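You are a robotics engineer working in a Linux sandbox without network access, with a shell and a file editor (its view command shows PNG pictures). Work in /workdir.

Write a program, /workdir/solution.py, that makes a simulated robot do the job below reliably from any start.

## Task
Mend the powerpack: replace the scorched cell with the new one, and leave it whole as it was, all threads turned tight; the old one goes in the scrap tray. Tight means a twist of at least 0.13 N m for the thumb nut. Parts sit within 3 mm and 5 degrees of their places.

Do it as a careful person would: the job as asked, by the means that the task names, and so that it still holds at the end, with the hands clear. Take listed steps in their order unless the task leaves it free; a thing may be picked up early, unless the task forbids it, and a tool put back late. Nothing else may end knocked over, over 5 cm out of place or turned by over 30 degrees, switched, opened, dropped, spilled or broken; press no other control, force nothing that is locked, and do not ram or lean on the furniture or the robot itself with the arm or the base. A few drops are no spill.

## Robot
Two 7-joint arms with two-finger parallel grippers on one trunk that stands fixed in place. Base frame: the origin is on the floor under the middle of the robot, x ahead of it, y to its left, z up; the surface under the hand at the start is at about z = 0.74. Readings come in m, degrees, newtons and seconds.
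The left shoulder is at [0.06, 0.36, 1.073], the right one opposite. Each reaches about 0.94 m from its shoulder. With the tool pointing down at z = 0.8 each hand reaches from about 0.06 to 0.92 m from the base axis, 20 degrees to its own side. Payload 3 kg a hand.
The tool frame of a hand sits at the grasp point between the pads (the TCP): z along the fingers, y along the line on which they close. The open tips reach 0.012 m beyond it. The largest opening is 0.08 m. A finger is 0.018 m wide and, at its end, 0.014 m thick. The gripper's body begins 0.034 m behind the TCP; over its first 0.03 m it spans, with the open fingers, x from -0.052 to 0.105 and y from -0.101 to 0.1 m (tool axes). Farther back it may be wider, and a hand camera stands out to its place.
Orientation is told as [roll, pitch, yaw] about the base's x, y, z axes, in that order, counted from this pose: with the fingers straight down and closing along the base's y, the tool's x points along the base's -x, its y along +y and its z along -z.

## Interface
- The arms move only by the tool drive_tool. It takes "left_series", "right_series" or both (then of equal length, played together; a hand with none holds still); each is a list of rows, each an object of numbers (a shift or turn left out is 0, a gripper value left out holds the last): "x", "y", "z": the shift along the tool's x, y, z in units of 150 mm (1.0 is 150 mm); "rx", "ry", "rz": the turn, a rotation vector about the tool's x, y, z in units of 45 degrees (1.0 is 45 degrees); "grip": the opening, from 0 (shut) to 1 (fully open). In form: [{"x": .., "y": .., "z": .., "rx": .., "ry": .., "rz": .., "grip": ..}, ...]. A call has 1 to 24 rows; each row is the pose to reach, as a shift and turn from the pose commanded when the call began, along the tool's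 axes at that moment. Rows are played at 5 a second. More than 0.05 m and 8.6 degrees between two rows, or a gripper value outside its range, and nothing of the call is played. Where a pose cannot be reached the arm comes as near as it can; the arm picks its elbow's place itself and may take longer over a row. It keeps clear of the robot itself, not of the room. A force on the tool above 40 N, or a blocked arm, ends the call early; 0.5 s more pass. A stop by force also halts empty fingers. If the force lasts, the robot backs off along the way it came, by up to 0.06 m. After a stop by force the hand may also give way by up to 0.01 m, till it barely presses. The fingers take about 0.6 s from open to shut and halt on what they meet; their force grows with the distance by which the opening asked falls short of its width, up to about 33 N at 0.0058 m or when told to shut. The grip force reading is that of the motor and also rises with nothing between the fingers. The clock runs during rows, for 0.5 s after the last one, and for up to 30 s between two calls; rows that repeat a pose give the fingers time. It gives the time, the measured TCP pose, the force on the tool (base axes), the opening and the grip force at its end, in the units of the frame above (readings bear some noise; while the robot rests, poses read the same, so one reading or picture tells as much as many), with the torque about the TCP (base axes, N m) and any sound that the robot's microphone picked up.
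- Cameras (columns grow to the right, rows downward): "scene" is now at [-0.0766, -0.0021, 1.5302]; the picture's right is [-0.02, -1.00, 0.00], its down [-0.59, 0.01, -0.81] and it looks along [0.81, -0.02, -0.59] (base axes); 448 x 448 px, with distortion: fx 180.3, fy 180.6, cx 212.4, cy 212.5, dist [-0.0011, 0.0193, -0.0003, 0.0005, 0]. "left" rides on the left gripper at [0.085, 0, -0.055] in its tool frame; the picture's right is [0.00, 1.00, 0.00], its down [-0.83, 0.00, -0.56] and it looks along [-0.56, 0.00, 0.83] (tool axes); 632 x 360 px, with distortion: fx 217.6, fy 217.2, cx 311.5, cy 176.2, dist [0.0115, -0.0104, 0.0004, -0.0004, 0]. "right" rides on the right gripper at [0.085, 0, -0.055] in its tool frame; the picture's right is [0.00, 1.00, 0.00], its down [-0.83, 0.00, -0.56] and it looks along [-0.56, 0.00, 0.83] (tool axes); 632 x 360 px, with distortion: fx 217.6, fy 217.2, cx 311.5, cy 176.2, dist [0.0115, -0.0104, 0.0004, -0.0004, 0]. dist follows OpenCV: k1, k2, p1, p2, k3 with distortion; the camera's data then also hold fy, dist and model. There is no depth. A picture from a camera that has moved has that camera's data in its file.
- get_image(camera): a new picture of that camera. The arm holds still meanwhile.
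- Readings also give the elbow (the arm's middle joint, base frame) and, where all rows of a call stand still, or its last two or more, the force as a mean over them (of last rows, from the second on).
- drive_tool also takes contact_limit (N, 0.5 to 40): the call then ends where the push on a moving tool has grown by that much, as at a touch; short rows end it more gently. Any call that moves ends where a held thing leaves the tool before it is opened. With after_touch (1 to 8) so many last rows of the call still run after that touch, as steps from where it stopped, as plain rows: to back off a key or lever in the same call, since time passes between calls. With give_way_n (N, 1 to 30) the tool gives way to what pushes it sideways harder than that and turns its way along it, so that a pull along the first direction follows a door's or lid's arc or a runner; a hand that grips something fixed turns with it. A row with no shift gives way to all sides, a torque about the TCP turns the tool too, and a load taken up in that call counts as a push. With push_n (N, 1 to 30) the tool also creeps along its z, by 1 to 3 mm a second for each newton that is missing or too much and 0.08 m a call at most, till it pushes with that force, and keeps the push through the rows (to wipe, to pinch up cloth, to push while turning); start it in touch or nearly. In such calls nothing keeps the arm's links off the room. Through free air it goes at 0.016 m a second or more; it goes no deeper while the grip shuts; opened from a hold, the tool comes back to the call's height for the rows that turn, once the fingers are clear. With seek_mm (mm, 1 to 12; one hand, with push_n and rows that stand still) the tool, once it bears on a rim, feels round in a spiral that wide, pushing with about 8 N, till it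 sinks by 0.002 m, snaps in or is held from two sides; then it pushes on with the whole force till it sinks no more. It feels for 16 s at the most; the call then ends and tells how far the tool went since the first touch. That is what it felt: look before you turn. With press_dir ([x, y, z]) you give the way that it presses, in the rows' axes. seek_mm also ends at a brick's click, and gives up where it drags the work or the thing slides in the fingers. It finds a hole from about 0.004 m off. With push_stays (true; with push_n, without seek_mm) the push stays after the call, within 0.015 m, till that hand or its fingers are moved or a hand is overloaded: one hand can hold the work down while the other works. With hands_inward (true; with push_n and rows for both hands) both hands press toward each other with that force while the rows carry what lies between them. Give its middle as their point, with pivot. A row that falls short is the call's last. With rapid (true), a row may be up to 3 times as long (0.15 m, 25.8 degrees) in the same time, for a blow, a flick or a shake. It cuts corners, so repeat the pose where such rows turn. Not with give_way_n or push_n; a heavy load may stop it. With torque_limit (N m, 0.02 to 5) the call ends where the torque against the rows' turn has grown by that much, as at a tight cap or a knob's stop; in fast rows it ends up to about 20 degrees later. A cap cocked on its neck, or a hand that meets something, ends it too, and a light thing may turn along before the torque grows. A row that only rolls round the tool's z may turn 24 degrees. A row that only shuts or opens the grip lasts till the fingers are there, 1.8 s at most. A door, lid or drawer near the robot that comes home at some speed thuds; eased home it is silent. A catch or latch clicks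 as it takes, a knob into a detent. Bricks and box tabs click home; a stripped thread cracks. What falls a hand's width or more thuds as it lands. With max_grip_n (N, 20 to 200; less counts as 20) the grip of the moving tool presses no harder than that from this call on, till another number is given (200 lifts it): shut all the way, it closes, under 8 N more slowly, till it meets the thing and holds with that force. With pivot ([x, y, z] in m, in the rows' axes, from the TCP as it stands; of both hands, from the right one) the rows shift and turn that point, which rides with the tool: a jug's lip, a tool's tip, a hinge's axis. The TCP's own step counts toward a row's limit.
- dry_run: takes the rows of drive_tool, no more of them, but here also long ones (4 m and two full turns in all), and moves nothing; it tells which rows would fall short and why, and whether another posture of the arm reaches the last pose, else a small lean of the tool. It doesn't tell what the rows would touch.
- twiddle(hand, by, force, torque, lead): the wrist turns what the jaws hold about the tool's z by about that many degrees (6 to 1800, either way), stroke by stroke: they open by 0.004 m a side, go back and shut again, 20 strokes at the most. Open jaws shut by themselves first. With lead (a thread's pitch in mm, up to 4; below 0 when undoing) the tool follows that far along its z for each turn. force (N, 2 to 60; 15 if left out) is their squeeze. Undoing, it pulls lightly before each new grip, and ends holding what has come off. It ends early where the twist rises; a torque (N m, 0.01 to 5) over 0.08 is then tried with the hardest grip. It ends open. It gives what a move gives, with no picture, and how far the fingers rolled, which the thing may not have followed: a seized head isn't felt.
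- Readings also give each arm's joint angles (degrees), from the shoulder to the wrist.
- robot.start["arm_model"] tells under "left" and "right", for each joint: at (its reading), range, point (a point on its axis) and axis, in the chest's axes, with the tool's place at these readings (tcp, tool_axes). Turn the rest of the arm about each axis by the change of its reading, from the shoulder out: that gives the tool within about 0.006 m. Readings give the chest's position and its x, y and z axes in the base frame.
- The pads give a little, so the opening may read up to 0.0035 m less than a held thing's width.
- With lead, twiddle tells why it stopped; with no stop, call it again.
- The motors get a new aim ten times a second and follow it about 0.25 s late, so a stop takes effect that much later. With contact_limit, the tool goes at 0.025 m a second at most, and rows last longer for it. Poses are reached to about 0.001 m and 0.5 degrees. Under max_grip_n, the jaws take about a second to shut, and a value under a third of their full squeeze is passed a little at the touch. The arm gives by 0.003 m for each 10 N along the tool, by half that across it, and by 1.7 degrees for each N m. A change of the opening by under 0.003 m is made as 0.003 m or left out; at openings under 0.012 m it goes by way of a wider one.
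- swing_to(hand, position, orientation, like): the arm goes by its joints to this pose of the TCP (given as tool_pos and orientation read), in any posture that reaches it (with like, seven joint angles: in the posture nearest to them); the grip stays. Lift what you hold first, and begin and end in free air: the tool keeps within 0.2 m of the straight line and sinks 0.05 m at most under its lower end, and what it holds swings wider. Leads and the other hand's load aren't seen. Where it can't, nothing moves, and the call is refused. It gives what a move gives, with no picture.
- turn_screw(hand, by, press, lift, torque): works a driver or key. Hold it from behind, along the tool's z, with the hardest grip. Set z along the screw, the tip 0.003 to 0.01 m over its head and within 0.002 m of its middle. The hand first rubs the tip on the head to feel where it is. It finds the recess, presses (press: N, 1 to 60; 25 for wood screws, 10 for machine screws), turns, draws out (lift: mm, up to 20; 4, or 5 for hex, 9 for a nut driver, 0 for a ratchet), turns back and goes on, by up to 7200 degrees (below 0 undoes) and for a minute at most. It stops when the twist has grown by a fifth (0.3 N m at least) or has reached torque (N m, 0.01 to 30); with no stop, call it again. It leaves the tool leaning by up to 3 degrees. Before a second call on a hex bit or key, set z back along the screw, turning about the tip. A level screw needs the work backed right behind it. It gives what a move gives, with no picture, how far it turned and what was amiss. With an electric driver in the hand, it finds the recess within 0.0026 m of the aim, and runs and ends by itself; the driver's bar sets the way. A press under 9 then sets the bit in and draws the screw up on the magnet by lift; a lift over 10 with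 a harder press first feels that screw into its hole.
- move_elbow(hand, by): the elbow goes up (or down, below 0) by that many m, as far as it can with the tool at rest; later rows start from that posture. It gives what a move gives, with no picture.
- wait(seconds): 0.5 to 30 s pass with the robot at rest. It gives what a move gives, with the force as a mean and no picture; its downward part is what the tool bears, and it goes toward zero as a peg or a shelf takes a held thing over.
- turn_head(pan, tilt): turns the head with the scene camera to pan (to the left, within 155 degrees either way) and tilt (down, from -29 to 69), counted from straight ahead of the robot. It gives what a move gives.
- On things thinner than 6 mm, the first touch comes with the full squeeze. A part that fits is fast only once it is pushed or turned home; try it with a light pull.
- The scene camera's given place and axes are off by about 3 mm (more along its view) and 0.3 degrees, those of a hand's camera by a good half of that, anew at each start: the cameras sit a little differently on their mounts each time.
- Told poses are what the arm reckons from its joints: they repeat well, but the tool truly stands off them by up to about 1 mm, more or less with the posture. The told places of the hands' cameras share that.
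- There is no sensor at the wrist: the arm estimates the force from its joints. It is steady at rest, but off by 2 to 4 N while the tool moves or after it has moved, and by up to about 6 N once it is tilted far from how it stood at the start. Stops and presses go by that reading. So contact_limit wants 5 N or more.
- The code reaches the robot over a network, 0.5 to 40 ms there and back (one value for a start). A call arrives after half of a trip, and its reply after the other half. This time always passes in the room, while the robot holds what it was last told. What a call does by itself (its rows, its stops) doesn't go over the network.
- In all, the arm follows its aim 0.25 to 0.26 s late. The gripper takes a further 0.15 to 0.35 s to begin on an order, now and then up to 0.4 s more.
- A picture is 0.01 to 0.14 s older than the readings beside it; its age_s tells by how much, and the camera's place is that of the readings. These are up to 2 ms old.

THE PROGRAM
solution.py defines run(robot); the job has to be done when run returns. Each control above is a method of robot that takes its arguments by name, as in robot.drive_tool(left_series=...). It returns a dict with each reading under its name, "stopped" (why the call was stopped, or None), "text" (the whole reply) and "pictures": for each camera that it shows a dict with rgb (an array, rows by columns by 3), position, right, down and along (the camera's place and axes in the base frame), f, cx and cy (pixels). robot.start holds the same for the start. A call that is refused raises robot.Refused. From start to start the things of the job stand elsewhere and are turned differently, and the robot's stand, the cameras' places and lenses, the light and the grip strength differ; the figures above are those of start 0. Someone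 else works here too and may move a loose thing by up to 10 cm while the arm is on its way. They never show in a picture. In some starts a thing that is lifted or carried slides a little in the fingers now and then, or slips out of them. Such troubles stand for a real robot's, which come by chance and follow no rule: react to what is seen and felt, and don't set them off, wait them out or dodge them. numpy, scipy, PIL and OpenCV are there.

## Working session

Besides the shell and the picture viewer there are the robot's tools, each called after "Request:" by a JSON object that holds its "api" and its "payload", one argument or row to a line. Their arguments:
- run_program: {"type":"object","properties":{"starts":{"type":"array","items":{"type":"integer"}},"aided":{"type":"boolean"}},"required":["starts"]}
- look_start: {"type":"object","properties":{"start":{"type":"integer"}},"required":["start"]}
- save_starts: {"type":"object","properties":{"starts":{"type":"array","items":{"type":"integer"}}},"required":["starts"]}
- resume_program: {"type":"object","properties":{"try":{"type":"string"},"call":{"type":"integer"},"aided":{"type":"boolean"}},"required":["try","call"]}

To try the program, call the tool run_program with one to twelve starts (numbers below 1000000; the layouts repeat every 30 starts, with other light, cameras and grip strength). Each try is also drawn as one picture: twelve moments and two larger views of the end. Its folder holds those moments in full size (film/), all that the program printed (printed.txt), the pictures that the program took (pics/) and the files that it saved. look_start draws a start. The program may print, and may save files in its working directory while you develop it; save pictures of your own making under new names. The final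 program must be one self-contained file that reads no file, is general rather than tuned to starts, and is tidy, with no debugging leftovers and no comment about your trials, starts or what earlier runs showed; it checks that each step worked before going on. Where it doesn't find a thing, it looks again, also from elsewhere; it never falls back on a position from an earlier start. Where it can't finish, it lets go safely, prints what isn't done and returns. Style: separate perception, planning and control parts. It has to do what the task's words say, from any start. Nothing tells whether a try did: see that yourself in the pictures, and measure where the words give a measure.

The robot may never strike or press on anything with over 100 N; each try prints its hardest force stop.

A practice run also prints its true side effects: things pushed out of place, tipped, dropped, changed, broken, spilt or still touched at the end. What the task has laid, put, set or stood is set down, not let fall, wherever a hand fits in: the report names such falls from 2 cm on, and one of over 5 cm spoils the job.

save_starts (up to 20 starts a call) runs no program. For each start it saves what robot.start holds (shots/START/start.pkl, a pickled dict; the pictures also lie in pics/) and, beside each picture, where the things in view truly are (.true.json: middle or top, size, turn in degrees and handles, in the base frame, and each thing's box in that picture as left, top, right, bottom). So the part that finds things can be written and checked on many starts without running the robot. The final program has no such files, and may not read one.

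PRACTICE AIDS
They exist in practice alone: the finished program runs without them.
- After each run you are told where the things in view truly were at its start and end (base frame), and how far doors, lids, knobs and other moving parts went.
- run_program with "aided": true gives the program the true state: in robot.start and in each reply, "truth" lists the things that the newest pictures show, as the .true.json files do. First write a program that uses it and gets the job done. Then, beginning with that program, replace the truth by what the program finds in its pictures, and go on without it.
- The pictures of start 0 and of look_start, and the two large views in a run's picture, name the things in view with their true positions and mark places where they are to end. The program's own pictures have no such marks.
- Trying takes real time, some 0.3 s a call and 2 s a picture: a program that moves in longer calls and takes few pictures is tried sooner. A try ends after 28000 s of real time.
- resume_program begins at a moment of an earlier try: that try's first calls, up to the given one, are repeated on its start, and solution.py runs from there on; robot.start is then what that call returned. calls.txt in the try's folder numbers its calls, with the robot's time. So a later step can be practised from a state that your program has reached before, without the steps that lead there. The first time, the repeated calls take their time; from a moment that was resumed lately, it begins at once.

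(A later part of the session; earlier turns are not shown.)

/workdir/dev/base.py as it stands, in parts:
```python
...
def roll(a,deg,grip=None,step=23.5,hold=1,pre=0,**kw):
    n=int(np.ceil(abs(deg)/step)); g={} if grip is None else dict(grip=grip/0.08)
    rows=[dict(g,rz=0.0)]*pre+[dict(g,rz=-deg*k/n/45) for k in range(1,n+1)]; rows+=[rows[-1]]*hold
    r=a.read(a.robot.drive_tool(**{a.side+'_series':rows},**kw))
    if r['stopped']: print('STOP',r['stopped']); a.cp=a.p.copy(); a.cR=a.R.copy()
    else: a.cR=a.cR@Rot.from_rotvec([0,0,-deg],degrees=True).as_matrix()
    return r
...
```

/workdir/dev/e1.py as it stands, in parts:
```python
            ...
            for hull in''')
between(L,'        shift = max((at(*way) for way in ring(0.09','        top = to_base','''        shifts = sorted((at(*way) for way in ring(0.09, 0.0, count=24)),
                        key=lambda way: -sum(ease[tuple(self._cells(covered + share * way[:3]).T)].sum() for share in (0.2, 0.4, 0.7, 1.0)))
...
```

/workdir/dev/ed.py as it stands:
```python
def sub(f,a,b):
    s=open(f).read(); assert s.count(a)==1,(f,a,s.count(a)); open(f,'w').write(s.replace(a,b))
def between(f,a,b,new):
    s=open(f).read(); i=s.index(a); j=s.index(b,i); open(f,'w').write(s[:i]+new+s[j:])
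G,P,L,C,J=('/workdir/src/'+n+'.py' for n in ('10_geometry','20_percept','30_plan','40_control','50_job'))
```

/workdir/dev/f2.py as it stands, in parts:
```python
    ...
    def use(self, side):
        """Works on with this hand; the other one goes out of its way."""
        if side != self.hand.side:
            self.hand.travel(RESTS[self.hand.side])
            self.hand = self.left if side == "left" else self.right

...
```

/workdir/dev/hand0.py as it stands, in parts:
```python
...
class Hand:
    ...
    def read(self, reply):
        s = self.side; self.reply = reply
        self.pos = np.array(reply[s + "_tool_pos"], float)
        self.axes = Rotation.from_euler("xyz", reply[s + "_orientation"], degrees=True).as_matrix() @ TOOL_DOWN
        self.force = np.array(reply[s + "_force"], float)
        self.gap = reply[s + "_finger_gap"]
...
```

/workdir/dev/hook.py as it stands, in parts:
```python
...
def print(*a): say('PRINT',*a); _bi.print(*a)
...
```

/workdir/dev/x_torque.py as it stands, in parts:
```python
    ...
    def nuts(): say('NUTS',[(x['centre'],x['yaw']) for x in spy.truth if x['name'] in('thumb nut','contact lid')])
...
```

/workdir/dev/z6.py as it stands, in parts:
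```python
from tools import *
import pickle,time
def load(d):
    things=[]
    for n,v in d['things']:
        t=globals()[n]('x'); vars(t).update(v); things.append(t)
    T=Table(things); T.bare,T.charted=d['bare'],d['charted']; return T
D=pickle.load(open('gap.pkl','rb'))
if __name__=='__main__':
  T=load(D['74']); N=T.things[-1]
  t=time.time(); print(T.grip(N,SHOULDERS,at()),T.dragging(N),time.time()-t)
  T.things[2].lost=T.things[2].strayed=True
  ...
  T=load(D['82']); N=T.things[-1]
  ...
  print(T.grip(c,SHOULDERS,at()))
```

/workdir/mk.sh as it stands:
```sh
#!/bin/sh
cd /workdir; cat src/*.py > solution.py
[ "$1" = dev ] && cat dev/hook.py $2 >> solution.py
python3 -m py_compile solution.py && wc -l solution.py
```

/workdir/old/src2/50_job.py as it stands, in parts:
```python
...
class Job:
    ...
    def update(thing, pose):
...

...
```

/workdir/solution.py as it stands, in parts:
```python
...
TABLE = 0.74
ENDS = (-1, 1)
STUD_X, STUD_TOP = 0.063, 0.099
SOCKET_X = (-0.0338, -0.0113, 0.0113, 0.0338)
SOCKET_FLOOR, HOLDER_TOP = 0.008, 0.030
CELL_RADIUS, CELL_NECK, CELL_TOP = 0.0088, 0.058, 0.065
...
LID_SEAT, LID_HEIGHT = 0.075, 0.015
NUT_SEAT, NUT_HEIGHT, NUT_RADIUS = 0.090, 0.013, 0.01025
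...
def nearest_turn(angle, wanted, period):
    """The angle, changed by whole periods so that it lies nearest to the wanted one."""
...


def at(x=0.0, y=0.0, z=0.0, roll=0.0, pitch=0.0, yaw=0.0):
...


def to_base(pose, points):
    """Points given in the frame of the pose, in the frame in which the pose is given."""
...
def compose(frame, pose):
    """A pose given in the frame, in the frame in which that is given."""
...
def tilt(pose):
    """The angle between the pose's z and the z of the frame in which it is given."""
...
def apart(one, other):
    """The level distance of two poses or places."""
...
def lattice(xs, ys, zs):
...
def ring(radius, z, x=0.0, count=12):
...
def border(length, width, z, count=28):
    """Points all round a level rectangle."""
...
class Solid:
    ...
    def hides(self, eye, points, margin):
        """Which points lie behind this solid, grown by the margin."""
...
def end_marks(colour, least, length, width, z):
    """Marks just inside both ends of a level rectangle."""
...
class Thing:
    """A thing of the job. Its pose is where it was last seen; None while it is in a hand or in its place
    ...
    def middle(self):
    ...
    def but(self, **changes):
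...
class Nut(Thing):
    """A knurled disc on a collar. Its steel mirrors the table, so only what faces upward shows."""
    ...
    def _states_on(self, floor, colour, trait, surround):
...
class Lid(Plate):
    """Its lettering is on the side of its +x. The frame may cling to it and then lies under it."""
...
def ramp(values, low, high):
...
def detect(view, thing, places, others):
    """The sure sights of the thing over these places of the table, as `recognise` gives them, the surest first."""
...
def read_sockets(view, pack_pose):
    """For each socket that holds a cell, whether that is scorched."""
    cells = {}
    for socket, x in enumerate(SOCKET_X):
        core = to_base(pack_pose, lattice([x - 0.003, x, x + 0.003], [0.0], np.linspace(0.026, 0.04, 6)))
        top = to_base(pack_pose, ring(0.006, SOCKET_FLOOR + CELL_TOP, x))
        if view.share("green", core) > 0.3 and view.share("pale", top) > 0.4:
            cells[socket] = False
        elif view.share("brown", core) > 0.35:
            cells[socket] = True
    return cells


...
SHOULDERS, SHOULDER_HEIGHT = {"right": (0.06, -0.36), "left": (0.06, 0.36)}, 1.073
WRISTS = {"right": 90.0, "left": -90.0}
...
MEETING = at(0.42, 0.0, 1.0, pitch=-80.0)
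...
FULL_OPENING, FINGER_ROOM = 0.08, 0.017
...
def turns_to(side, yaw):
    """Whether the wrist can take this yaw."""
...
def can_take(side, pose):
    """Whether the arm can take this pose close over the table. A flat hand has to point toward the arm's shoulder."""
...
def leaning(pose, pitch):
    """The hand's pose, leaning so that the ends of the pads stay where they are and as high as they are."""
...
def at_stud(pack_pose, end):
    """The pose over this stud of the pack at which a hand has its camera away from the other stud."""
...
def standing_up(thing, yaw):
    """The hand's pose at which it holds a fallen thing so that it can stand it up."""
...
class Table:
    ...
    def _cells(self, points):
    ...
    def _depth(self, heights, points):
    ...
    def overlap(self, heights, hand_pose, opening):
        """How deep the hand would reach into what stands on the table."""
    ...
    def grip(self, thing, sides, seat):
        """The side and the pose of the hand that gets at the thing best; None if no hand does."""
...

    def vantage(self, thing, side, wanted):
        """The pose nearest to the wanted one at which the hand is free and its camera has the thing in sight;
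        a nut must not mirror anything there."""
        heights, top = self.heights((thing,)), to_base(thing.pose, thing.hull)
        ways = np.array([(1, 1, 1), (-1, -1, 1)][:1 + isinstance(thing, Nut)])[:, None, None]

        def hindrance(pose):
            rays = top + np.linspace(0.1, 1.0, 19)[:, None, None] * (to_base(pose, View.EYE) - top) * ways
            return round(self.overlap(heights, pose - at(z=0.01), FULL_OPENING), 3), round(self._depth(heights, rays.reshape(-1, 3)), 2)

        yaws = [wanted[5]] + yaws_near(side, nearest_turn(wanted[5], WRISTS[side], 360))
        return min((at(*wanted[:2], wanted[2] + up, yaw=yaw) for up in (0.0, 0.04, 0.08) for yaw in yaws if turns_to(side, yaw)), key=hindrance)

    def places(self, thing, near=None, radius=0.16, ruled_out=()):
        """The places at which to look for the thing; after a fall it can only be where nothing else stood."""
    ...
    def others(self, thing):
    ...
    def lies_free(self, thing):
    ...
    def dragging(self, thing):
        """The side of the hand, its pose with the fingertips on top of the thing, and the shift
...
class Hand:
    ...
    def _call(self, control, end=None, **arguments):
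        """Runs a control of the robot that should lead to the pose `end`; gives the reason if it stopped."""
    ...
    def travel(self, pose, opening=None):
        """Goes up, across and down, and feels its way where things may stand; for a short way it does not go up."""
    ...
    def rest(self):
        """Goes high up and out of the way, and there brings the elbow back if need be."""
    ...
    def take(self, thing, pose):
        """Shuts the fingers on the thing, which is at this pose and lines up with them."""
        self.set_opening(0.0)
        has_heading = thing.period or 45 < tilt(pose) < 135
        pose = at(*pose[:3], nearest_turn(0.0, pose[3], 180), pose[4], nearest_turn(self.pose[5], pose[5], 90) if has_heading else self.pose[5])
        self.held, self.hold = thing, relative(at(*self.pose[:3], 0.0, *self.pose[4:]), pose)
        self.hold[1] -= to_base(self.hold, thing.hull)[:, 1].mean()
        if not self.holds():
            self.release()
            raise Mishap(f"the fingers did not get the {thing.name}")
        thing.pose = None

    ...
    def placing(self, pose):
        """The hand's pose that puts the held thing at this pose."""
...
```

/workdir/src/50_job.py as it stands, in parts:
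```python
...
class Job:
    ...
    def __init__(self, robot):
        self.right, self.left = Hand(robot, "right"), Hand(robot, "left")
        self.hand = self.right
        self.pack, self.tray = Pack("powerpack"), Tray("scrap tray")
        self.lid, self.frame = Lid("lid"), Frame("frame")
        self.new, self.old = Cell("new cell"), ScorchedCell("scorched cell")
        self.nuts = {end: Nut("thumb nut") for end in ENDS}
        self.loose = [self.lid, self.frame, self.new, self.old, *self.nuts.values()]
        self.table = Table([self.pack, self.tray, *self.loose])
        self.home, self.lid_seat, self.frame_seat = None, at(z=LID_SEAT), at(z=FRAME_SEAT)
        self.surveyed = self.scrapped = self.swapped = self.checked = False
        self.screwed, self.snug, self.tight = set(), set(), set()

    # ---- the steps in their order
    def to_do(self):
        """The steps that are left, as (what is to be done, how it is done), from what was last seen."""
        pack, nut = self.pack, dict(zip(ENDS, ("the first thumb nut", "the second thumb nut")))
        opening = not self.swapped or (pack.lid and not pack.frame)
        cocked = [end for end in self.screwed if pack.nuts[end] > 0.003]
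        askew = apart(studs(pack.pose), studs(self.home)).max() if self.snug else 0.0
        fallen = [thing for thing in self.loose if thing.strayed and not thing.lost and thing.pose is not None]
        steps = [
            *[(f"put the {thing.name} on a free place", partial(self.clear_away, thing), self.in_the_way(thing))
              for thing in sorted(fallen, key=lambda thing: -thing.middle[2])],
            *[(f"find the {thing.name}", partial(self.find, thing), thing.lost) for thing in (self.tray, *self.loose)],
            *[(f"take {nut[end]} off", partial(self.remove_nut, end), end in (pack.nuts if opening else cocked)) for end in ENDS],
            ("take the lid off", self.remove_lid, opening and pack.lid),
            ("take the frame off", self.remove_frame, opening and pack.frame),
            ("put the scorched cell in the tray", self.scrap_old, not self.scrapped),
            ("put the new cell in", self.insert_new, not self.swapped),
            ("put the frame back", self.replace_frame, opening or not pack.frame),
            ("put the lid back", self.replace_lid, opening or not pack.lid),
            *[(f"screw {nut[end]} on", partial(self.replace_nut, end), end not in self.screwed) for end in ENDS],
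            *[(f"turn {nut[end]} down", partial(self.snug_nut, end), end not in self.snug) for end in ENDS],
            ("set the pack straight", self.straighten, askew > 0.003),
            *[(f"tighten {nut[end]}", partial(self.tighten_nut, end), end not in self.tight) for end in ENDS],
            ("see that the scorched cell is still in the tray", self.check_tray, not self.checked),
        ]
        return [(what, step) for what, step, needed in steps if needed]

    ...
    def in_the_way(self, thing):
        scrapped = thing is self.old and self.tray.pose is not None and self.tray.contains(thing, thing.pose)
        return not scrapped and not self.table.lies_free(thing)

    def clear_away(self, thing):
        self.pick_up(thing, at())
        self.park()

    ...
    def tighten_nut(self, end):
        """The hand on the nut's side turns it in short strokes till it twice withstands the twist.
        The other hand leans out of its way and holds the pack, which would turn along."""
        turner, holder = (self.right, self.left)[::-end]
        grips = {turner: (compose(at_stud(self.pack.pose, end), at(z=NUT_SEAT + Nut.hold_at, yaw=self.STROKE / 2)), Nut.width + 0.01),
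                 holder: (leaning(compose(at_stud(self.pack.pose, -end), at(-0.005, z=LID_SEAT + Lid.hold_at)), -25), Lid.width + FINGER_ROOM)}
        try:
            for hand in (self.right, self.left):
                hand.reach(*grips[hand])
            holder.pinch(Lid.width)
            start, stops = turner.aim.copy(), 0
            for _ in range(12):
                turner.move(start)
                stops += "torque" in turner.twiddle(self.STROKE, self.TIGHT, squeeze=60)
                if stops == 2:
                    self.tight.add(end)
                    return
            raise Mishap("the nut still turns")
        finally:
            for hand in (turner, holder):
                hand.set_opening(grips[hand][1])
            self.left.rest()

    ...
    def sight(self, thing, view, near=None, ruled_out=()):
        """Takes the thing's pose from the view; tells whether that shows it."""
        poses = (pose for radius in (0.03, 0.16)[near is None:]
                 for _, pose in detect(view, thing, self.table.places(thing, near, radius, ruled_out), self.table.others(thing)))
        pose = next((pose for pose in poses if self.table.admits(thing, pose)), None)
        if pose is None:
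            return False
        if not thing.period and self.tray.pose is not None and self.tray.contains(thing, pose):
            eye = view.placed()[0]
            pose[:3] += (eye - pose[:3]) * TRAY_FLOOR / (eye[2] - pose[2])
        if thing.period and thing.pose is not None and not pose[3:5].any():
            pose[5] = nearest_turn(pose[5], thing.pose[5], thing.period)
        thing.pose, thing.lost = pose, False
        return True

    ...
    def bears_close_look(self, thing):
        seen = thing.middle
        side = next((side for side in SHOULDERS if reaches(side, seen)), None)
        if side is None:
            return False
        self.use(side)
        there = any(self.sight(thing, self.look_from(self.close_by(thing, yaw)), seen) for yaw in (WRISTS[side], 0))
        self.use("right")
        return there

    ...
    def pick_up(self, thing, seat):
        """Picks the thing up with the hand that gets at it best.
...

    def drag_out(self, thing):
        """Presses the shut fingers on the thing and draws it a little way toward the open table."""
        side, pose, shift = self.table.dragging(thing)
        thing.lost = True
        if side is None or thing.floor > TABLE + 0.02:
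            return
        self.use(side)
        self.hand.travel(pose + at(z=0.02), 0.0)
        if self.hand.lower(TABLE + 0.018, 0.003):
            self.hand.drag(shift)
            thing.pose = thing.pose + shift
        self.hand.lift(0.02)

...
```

```bash
cd /workdir/dev; cat > e2.py <<'EOF'
from ed import *
sub(J,'''        self.screwed, self.snug, self.tight = set(), set(), set()
''','''        self.screwed, self.snug, self.tight, self.crowding = set(), set(), set(), []
''')
sub(J,'''        fallen = [thing for thing in self.loose if thing.strayed and not thing.lost and thing.pose is not None]
        steps = [
            *[(f"put the {thing.name} on a free place", partial(self.clear_away, thing), self.in_the_way(thing))
              for thing in sorted(fallen, key=lambda thing: -thing.middle[2])],
''','''        fallen = [thing for thing in self.loose if thing.strayed and not thing.lost and thing.pose is not None and self.in_the_way(thing)]
        steps = [
            *[(f"put the {thing.name} on a free place", partial(self.clear_away, thing), True) for thing in self.table.easiest_first(fallen)],
''')
sub(J,'''        return not scrapped and not self.table.lies_free(thing)

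    def clear_away(self, thing):
        self.pick_up(thing, at())
''','''        return thing in self.crowding or not (scrapped or self.table.lies_free(thing))

    def clear_away(self, thing):
        self.pick_up(thing, at())
        self.crowding = []
''')
between(J,'    def drag_out(self','        self.use(side)\n        self.hand.travel(pose + at(z=0.02), 0.0)','''    def drag_out(self, thing):
        """Presses the shut fingers on the thing and draws it a little way toward the open table.
        If they find no room for that, the loose things around are looked at anew and cleared away."""
        side, pose, shift = self.table.dragging(thing)
        self.crowding = [other for other in self.table.others(thing)
                         if side is None and other in self.loose and apart(other.middle, thing.middle) < 0.11]
        for doubtful in (thing, *self.crowding):
            doubtful.lost = doubtful.strayed = True
        if side is None or thing.floor > TABLE + 0.02:
            return
''')
sub(L,'''    def vantage(self''','''    def easiest_first(self, things):
        """The things that can be gripped before those that have to be dragged, and flat ones before those that roll."""
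        return sorted(things, key=lambda thing: (self.grip(thing, SHOULDERS, at())[0] is None, not thing.period, -thing.middle[2]))

    def vantage(self''')
EOF
python3 e2.py; cd ..; ./mk.sh; python3 -m pyflakes solution.py 2>&1 | head; awk 'length>140' solution.py | wc -l; cat dev/x_chaos.py
```

```text
1865 solution.py
python3.13: No module named pyflakes
7

# ---- forced drops at random rows of the carrying moves
_RNG=[None]; _WATCH=[None]; _RATE={'thumb nut':1/70,'lid':1/45,'frame':1/45,'new cell':1/50,'scorched cell':1/50}; _SEED=2; _MOST=[3]
_drive0=Hand._drive
def _drive1(self,poses,opening=None,**options):
    if _RNG[0] is None: _RNG[0]=np.random.RandomState(int(abs(self.robot.start['right_tool_pos'][0])*1e4)+_SEED)
    if self.held and opening is None and not options and len(poses)>=3 and _MOST[0]>0:
        hit=np.flatnonzero(_RNG[0].rand(len(poses))<_RATE[self.held.name])
        if len(hit):
            k=max(hit[0]-1,0); ps=(list(poses)+[poses[-1]]*3)[:k+4]; _MOST[0]-=1
            rows=[dict(self._row(p),grip=0.0 if i<k else min(1.0,(self.gap+0.008)/0.08)) for i,p in enumerate(ps)]
            self._call(self.robot.drive_tool,None,**{self.side+'_series':rows})
            say('DROP',self.held.name,'#%d'%self.robot.n,_f(ps[min(k+2,len(ps)-1)]),[f.name for f in _tb.extract_stack()[::-1][2:7]])
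            _WATCH[0]=self.held.name; _drive0(self,[self.aim],0.0)
            return 'the held thing left the tool'
    return _drive0(self,poses,opening,**options)
Hand._drive=_drive1
_look3=Hand.look
def _look4(self):
    v=_look3(self)
    if _WATCH[0]:
        names=['contact lid','cell frame'] if _WATCH[0] in ('lid','frame') else [_WATCH[0]]
        c=[(t['name'][-5:],t['centre'],t['tilt'],t['yaw']) for t in self.robot.truth if t['name'] in names]
        if len(c)>=(2 if _WATCH[0]=='thumb nut' else 1) and any(t['name']==_NAMES.get(_WATCH[0],_WATCH[0]) for t in self.robot.truth): say('LANDED #%d'%self.robot.n,c); _WATCH[0]=None
    return v
Hand.look=_look4
```

```bash
cd /workdir; cat > dev/unused.py <<'EOF'
import ast,re,collections
src=open('/workdir/solution.py').read(); t=ast.parse(src)
loads=collections.Counter(); defs=[]
for n in ast.walk(t):
    if isinstance(n,ast.Name): (loads.update([n.id]) if isinstance(n.ctx,ast.Load) else defs.append((n.id,n.lineno)))
    elif isinstance(n,ast.Attribute): (loads.update([n.attr]) if isinstance(n.ctx,ast.Load) else defs.append((n.attr,n.lineno)))
    elif isinstance(n,(ast.FunctionDef,ast.ClassDef)): defs.append((n.name,n.lineno))
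    elif isinstance(n,(ast.Import,ast.ImportFrom)): defs+=[(a.asname or a.name,n.lineno) for a in n.names]
print([d for d in defs if not loads[d[0]] and d[0] not in('_','run','__init__')])
for f in ast.walk(t):
    if isinstance(f,ast.FunctionDef):
        used={n.id for n in ast.walk(f) if isinstance(n,ast.Name) and isinstance(n.ctx,ast.Load)}
        st={n.id for n in ast.walk(f) if isinstance(n,ast.Name) and isinstance(n.ctx,ast.Store)}|{a.arg for a in f.args.args}
        if st-used-{'self','_'}: print(f.name,st-used-{'self','_'})
for k in re.findall(r'"(\w+)":',src):
    if len(re.findall(r'"(no )?%s"'%k,src))<2: print('key once',k)
EOF
python3 dev/unused.py; awk 'length>135 {print FILENAME":"FNR": "length": "$0}' src/*.py
```

```text
[]
key once grip
key once _series
src/10_geometry.py:279: 138:         on_table, on_lid = self._states_on(TABLE, "steel", "grey", "ground"), self._states_on(TABLE + NUT_SEAT, "pale", "pale", "no pale")
src/10_geometry.py:309: 143:         return [self, self.but(rest=(TABLE + CELL_RADIUS, -90.0), shape=self.lying_shape, marks=self.lying_marks, play=Thing.play, trust=0.85)]
src/30_plan.py:177: 144:         for thing in (thing for thing in self.things if thing.pose is not None and thing not in without and not (thing.lost and thing.strayed)):
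src/30_plan.py:229: 136:             return round(self.overlap(heights, pose - at(z=0.01), FULL_OPENING), 3), round(self._depth(heights, rays.reshape(-1, 3)), 2)
src/30_plan.py:232: 144:         return min((at(*wanted[:2], wanted[2] + up, yaw=yaw) for up in (0.0, 0.04, 0.08) for yaw in yaws if turns_to(side, yaw)), key=hindrance)
src/30_plan.py:287: 141:                             self.overlap(heights, grip, thing.width + 2 * FINGER_ROOM) < 0.002 for grip in [hand.placing(pose), *next_grip]):
src/30_plan.py:298: 140:                         key=lambda way: -sum(ease[tuple(self._cells(covered + share * way[:3]).T)].sum() for share in (0.2, 0.4, 0.7, 1.0)))
src/40_control.py:113: 137:             self._call(self.robot.swing_to, hand=self.side, position=rest[:3].tolist(), orientation=rest[3:].tolist(), like=self.AT_EASE)
src/40_control.py:174: 144:         pose = at(*pose[:3], nearest_turn(0.0, pose[3], 180), pose[4], nearest_turn(self.pose[5], pose[5], 90) if has_heading else self.pose[5])
src/50_job.py:35: 138:         fallen = [thing for thing in self.loose if thing.strayed and not thing.lost and thing.pose is not None and self.in_the_way(thing)]
src/50_job.py:37: 142:             *[(f"put the {thing.name} on a free place", partial(self.clear_away, thing), True) for thing in self.table.easiest_first(fallen)],
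src/50_job.py:196: 143:                  holder: (leaning(compose(at_stud(self.pack.pose, -end), at(-0.005, z=LID_SEAT + Lid.hold_at)), -25), Lid.width + FINGER_ROOM)}
```

```bash
cd /workdir; awk 'length>128 && length<=135 {print FILENAME":"FNR": "length": "$0}' src/*.py; awk 'length>120' src/*.py | wc -l
```

```text
src/10_geometry.py:408: 130:             nuts = [("pale", 0.4, ring(0.0068, NUT_SEAT + NUT_HEIGHT + rise, end * STUD_X, 8)) for end, rise in self.nuts.items()]
src/10_geometry.py:412: 130:             return [("orange", 0.6, border(0.10, 0.026, LID_SEAT, 10)), *end_marks("orange", 0.4, 0.146, 0.034, LID_SEAT), *plate]
src/10_geometry.py:413: 133:         tops = [ring(0.006, SOCKET_FLOOR + CELL_TOP, SOCKET_X[socket], 6) for socket, scorched in self.cells.items() if not scorched]
src/20_percept.py:54: 130:             "red": np.maximum(ramp(r - g, 0.5, 0.75) * ramp(g - b, 0.45, 0.3), ramp(r - g, 0.26, 0.36) * ramp(g - b, 0.22, 0.14)),
src/20_percept.py:142: 131:                 seen &= ~other.hides(own_eye, points, 0.0008 if solid.high <= other.low + 1e-6 or other.trait is None else -0.0003)
src/30_plan.py:48: 134:     parts += [lattice([-0.026, -0.009, 0.009, 0.026], across, [0.03]), lattice([-0.033, 0.033], across, np.linspace(0.045, 0.125, 7))]
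src/30_plan.py:173: 130:         return cv2.fillConvexPoly(np.zeros(self.bare.shape, np.uint8), cv2.convexHull(self._cells(points)[:, ::-1].copy()), 1) > 0
src/30_plan.py:219: 131:         return sorted(things, key=lambda thing: (self.grip(thing, SHOULDERS, at())[0] is None, not thing.period, -thing.middle[2]))
src/30_plan.py:285: 134:                     next_grip = [standing_up(left, pose[5] + play) for play in (-12, 12) if not thing.period and tilt(left.pose) > 45]
src/50_job.py:39: 130:             *[(f"take {nut[end]} off", partial(self.remove_nut, end), end in (pack.nuts if opening else cocked)) for end in ENDS],
src/50_job.py:195: 134:         grips = {turner: (compose(at_stud(self.pack.pose, end), at(z=NUT_SEAT + Nut.hold_at, yaw=self.STROKE / 2)), Nut.width + 0.01),
src/50_job.py:328: 129:                  for _, pose in detect(view, thing, self.table.places(thing, near, radius, ruled_out), self.table.others(thing)))
src/50_job.py:489: 135:         hand_pose = at(*to_base(pose, [0.0, 0.0, thing.hold_at - 0.002]) - (0.0, 0.0, 0.035), pitch=MEETING[4], yaw=WRISTS[taker.side])
54
```

```bash
cd /workdir/dev; cat > e3.py <<'EOF'
from ed import *
sub(G,'''        on_table, on_lid = self._states_on(TABLE, "steel", "grey", "ground"), self._states_on(TABLE + NUT_SEAT, "pale", "pale", "no pale")
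''','''        on_table = self._states_on(TABLE, "steel", "grey", "ground")
        on_lid = self._states_on(TABLE + NUT_SEAT, "pale", "pale", "no pale")
''')
sub(G,'''        return [self, self.but(rest=(TABLE + CELL_RADIUS, -90.0), shape=self.lying_shape, marks=self.lying_marks, play=Thing.play, trust=0.85)]
''','''        return [self, self.but(rest=(TABLE + CELL_RADIUS, -90.0), shape=self.lying_shape, marks=self.lying_marks,
                               play=Thing.play, trust=0.85)]
''')
sub(G,'''            nuts = [("pale", 0.4, ring(0.0068, NUT_SEAT + NUT_HEIGHT + rise, end * STUD_X, 8)) for end, rise in self.nuts.items()]
''','''            nuts = [("pale", 0.4, ring(0.0068, NUT_SEAT + NUT_HEIGHT + rise, end * STUD_X, 8))
                    for end, rise in self.nuts.items()]
''')
sub(G,'''            return [("orange", 0.6, border(0.10, 0.026, LID_SEAT, 10)), *end_marks("orange", 0.4, 0.146, 0.034, LID_SEAT), *plate]
        tops = [ring(0.006, SOCKET_FLOOR + CELL_TOP, SOCKET_X[socket], 6) for socket, scorched in self.cells.items() if not scorched]
''','''            return [("orange", 0.6, border(0.10, 0.026, LID_SEAT, 10)),
                    *end_marks("orange", 0.4, 0.146, 0.034, LID_SEAT), *plate]
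        tops = [ring(0.006, SOCKET_FLOOR + CELL_TOP, SOCKET_X[socket], 6)
                for socket, scorched in self.cells.items() if not scorched]
''')
sub(P,'''            "red": np.maximum(ramp(r - g, 0.5, 0.75) * ramp(g - b, 0.45, 0.3), ramp(r - g, 0.26, 0.36) * ramp(g - b, 0.22, 0.14)),
''','''            "red": np.maximum(ramp(r - g, 0.5, 0.75) * ramp(g - b, 0.45, 0.3),
                              ramp(r - g, 0.26, 0.36) * ramp(g - b, 0.22, 0.14)),
''')
sub(P,'''                seen &= ~other.hides(own_eye, points, 0.0008 if solid.high <= other.low + 1e-6 or other.trait is None else -0.0003)
''','''                margin = 0.0008 if solid.high <= other.low + 1e-6 or other.trait is None else -0.0003
                seen &= ~other.hides(own_eye, points, margin)
''')
sub(L,'''    parts += [lattice([-0.026, -0.009, 0.009, 0.026], across, [0.03]), lattice([-0.033, 0.033], across, np.linspace(0.045, 0.125, 7))]
''','''    parts += [lattice([-0.026, -0.009, 0.009, 0.026], across, [0.03]),
              lattice([-0.033, 0.033], across, np.linspace(0.045, 0.125, 7))]
''')
sub(L,'''        return cv2.fillConvexPoly(np.zeros(self.bare.shape, np.uint8), cv2.convexHull(self._cells(points)[:, ::-1].copy()), 1) > 0
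''','''        outline = cv2.convexHull(self._cells(points)[:, ::-1].copy())
        return cv2.fillConvexPoly(np.zeros(self.bare.shape, np.uint8), outline, 1) > 0
''')
sub(L,'''        for thing in (thing for thing in self.things if thing.pose is not None and thing not in without and not (thing.lost and thing.strayed)):
            for hull''','''        placed = [thing for thing in self.things if thing.pose is not None and not (thing.lost and thing.strayed)]
        for thing in (thing for thing in placed if thing not in without):
            for hull''')
sub(L,'''        return sorted(things, key=lambda thing: (self.grip(thing, SHOULDERS, at())[0] is None, not thing.period, -thing.middle[2]))
''','''        return sorted(things, key=lambda thing: (
            self.grip(thing, SHOULDERS, at())[0] is None, not thing.period, -thing.middle[2]))
''')
sub(L,'''            return round(self.overlap(heights, pose - at(z=0.01), FULL_OPENING), 3), round(self._depth(heights, rays.reshape(-1, 3)), 2)
''','''            return (round(self.overlap(heights, pose - at(z=0.01), FULL_OPENING), 3),
                    round(self._depth(heights, rays.reshape(-1, 3)), 2))
''')
sub(L,'''        return min((at(*wanted[:2], wanted[2] + up, yaw=yaw) for up in (0.0, 0.04, 0.08) for yaw in yaws if turns_to(side, yaw)), key=hindrance)
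''','''        poses = [at(*wanted[:2], wanted[2] + up, yaw=yaw) for up in (0.0, 0.04, 0.08) for yaw in yaws if turns_to(side, yaw)]
        return min(poses, key=hindrance)
''')
sub(L,'''                    next_grip = [standing_up(left, pose[5] + play) for play in (-12, 12) if not thing.period and tilt(left.pose) > 45]
                    if all(can_take("right", grip) for grip in next_grip) and all(
                            self.overlap(heights, grip, thing.width + 2 * FINGER_ROOM) < 0.002 for grip in [hand.placing(pose), *next_grip]):
''','''                    fallen = not thing.period and tilt(left.pose) > 45
                    next_grip = [standing_up(left, pose[5] + play) for play in (-12, 12) if fallen]
                    if all(can_take("right", grip) for grip in next_grip) and all(
                            self.overlap(heights, grip, thing.width + 2 * FINGER_ROOM) < 0.002
                            for grip in [hand.placing(pose), *next_grip]):
''')
between(L,'        shifts = sorted((at(*way) for way in ring(0.09','        top = to_base','''        shifts = sorted((at(*way) for way in ring(0.09, 0.0, count=24)), key=lambda way: -sum(
            ease[tuple(self._cells(covered + share * way[:3]).T)].sum() for share in (0.2, 0.4, 0.7, 1.0)))
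''')
sub(C,'''            self._call(self.robot.swing_to, hand=self.side, position=rest[:3].tolist(), orientation=rest[3:].tolist(), like=self.AT_EASE)
''','''            self._call(self.robot.swing_to, hand=self.side, position=rest[:3].tolist(), orientation=rest[3:].tolist(),
                       like=self.AT_EASE)
''')
sub(C,'''        has_heading = thing.period or 45 < tilt(pose) < 135
        pose = at(*pose[:3], nearest_turn(0.0, pose[3], 180), pose[4], nearest_turn(self.pose[5], pose[5], 90) if has_heading else self.pose[5])
''','''        yaw = nearest_turn(self.pose[5], pose[5], 90) if thing.period or 45 < tilt(pose) < 135 else self.pose[5]
        pose = at(*pose[:3], nearest_turn(0.0, pose[3], 180), pose[4], yaw)
''')
sub(J,'''        fallen = [thing for thing in self.loose if thing.strayed and not thing.lost and thing.pose is not None and self.in_the_way(thing)]
        steps = [
            *[(f"put the {thing.name} on a free place", partial(self.clear_away, thing), True) for thing in self.table.easiest_first(fallen)],
''','''        fallen = [thing for thing in self.loose if thing.strayed and not thing.lost and thing.pose is not None]
        steps = [
            *[(f"put the {thing.name} on a free place", partial(self.clear_away, thing), self.in_the_way(thing))
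              for thing in self.table.easiest_first(fallen)],
''')
sub(J,'''            *[(f"take {nut[end]} off", partial(self.remove_nut, end), end in (pack.nuts if opening else cocked)) for end in ENDS],
''','''            *[(f"take {nut[end]} off", partial(self.remove_nut, end), end in (pack.nuts if opening else cocked))
              for end in ENDS],
''')
between(J,'        grips = {turner:','        try:\n            for hand in (self.right, self.left):','''        on_nut = compose(at_stud(self.pack.pose, end), at(z=NUT_SEAT + Nut.hold_at, yaw=self.STROKE / 2))
        on_lid = leaning(compose(at_stud(self.pack.pose, -end), at(-0.005, z=LID_SEAT + Lid.hold_at)), -25)
        grips = {turner: (on_nut, Nut.width + 0.01), holder: (on_lid, Lid.width + FINGER_ROOM)}
''')
sub(J,'''        poses = (pose for radius in (0.03, 0.16)[near is None:]
                 for _, pose in detect(view, thing, self.table.places(thing, near, radius, ruled_out), self.table.others(thing)))
''','''        areas = (self.table.places(thing, near, radius, ruled_out) for radius in (0.03, 0.16)[near is None:])
        poses = (pose for places in areas for _, pose in detect(view, thing, places, self.table.others(thing)))
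''')
sub(J,'''        hand_pose = at(*to_base(pose, [0.0, 0.0, thing.hold_at - 0.002]) - (0.0, 0.0, 0.035), pitch=MEETING[4], yaw=WRISTS[taker.side])
''','''        lower_end = to_base(pose, [0.0, 0.0, thing.hold_at - 0.002]) - (0.0, 0.0, 0.035)
        hand_pose = at(*lower_end, pitch=MEETING[4], yaw=WRISTS[taker.side])
''')
EOF
python3 e3.py; cd ..; ./mk.sh; python3 dev/unused.py; awk 'length>128' solution.py; cd dev; python3 z6.py
```

```text
1885 solution.py
[]
key once grip
key once _series
(None, None) (None, None, None) 5.1663148403167725
(None, None) ('right', array([  0.52,  -0.02,   0.8 ,   0.  ,  30.  , 180.  ]), array([-0.02, -0.09,  0.  ,  0.  ,  0.  ,  0.  ])) 0.36927151679992676
[513.9 -37.3 750.8 | 47.3 2.5 92.2] 0.7305608980406881 (None, None) ('right', array([  0.52,  -0.01,   0.8 ,   0.  ,  30.  , 180.  ]), array([-0.02, -0.09,  0.  ,  0.  ,  0.  ,  0.  ]))
[521.7 -44.9 735.7 | -37.6 1.5 92.3] 0.7194436595316265 (None, None) ('right', array([  0.51,  -0.04,   0.78,   0.  ,  30.  , 180.  ]), array([-0.02, -0.09,  0.  ,  0.  ,  0.  ,  0.  ]))
(None, None) (None, None, None) 5.305950880050659
('right', array([  0.49,   0.01,   0.8 ,   0.  ,   0.  , 105.  ]))
```

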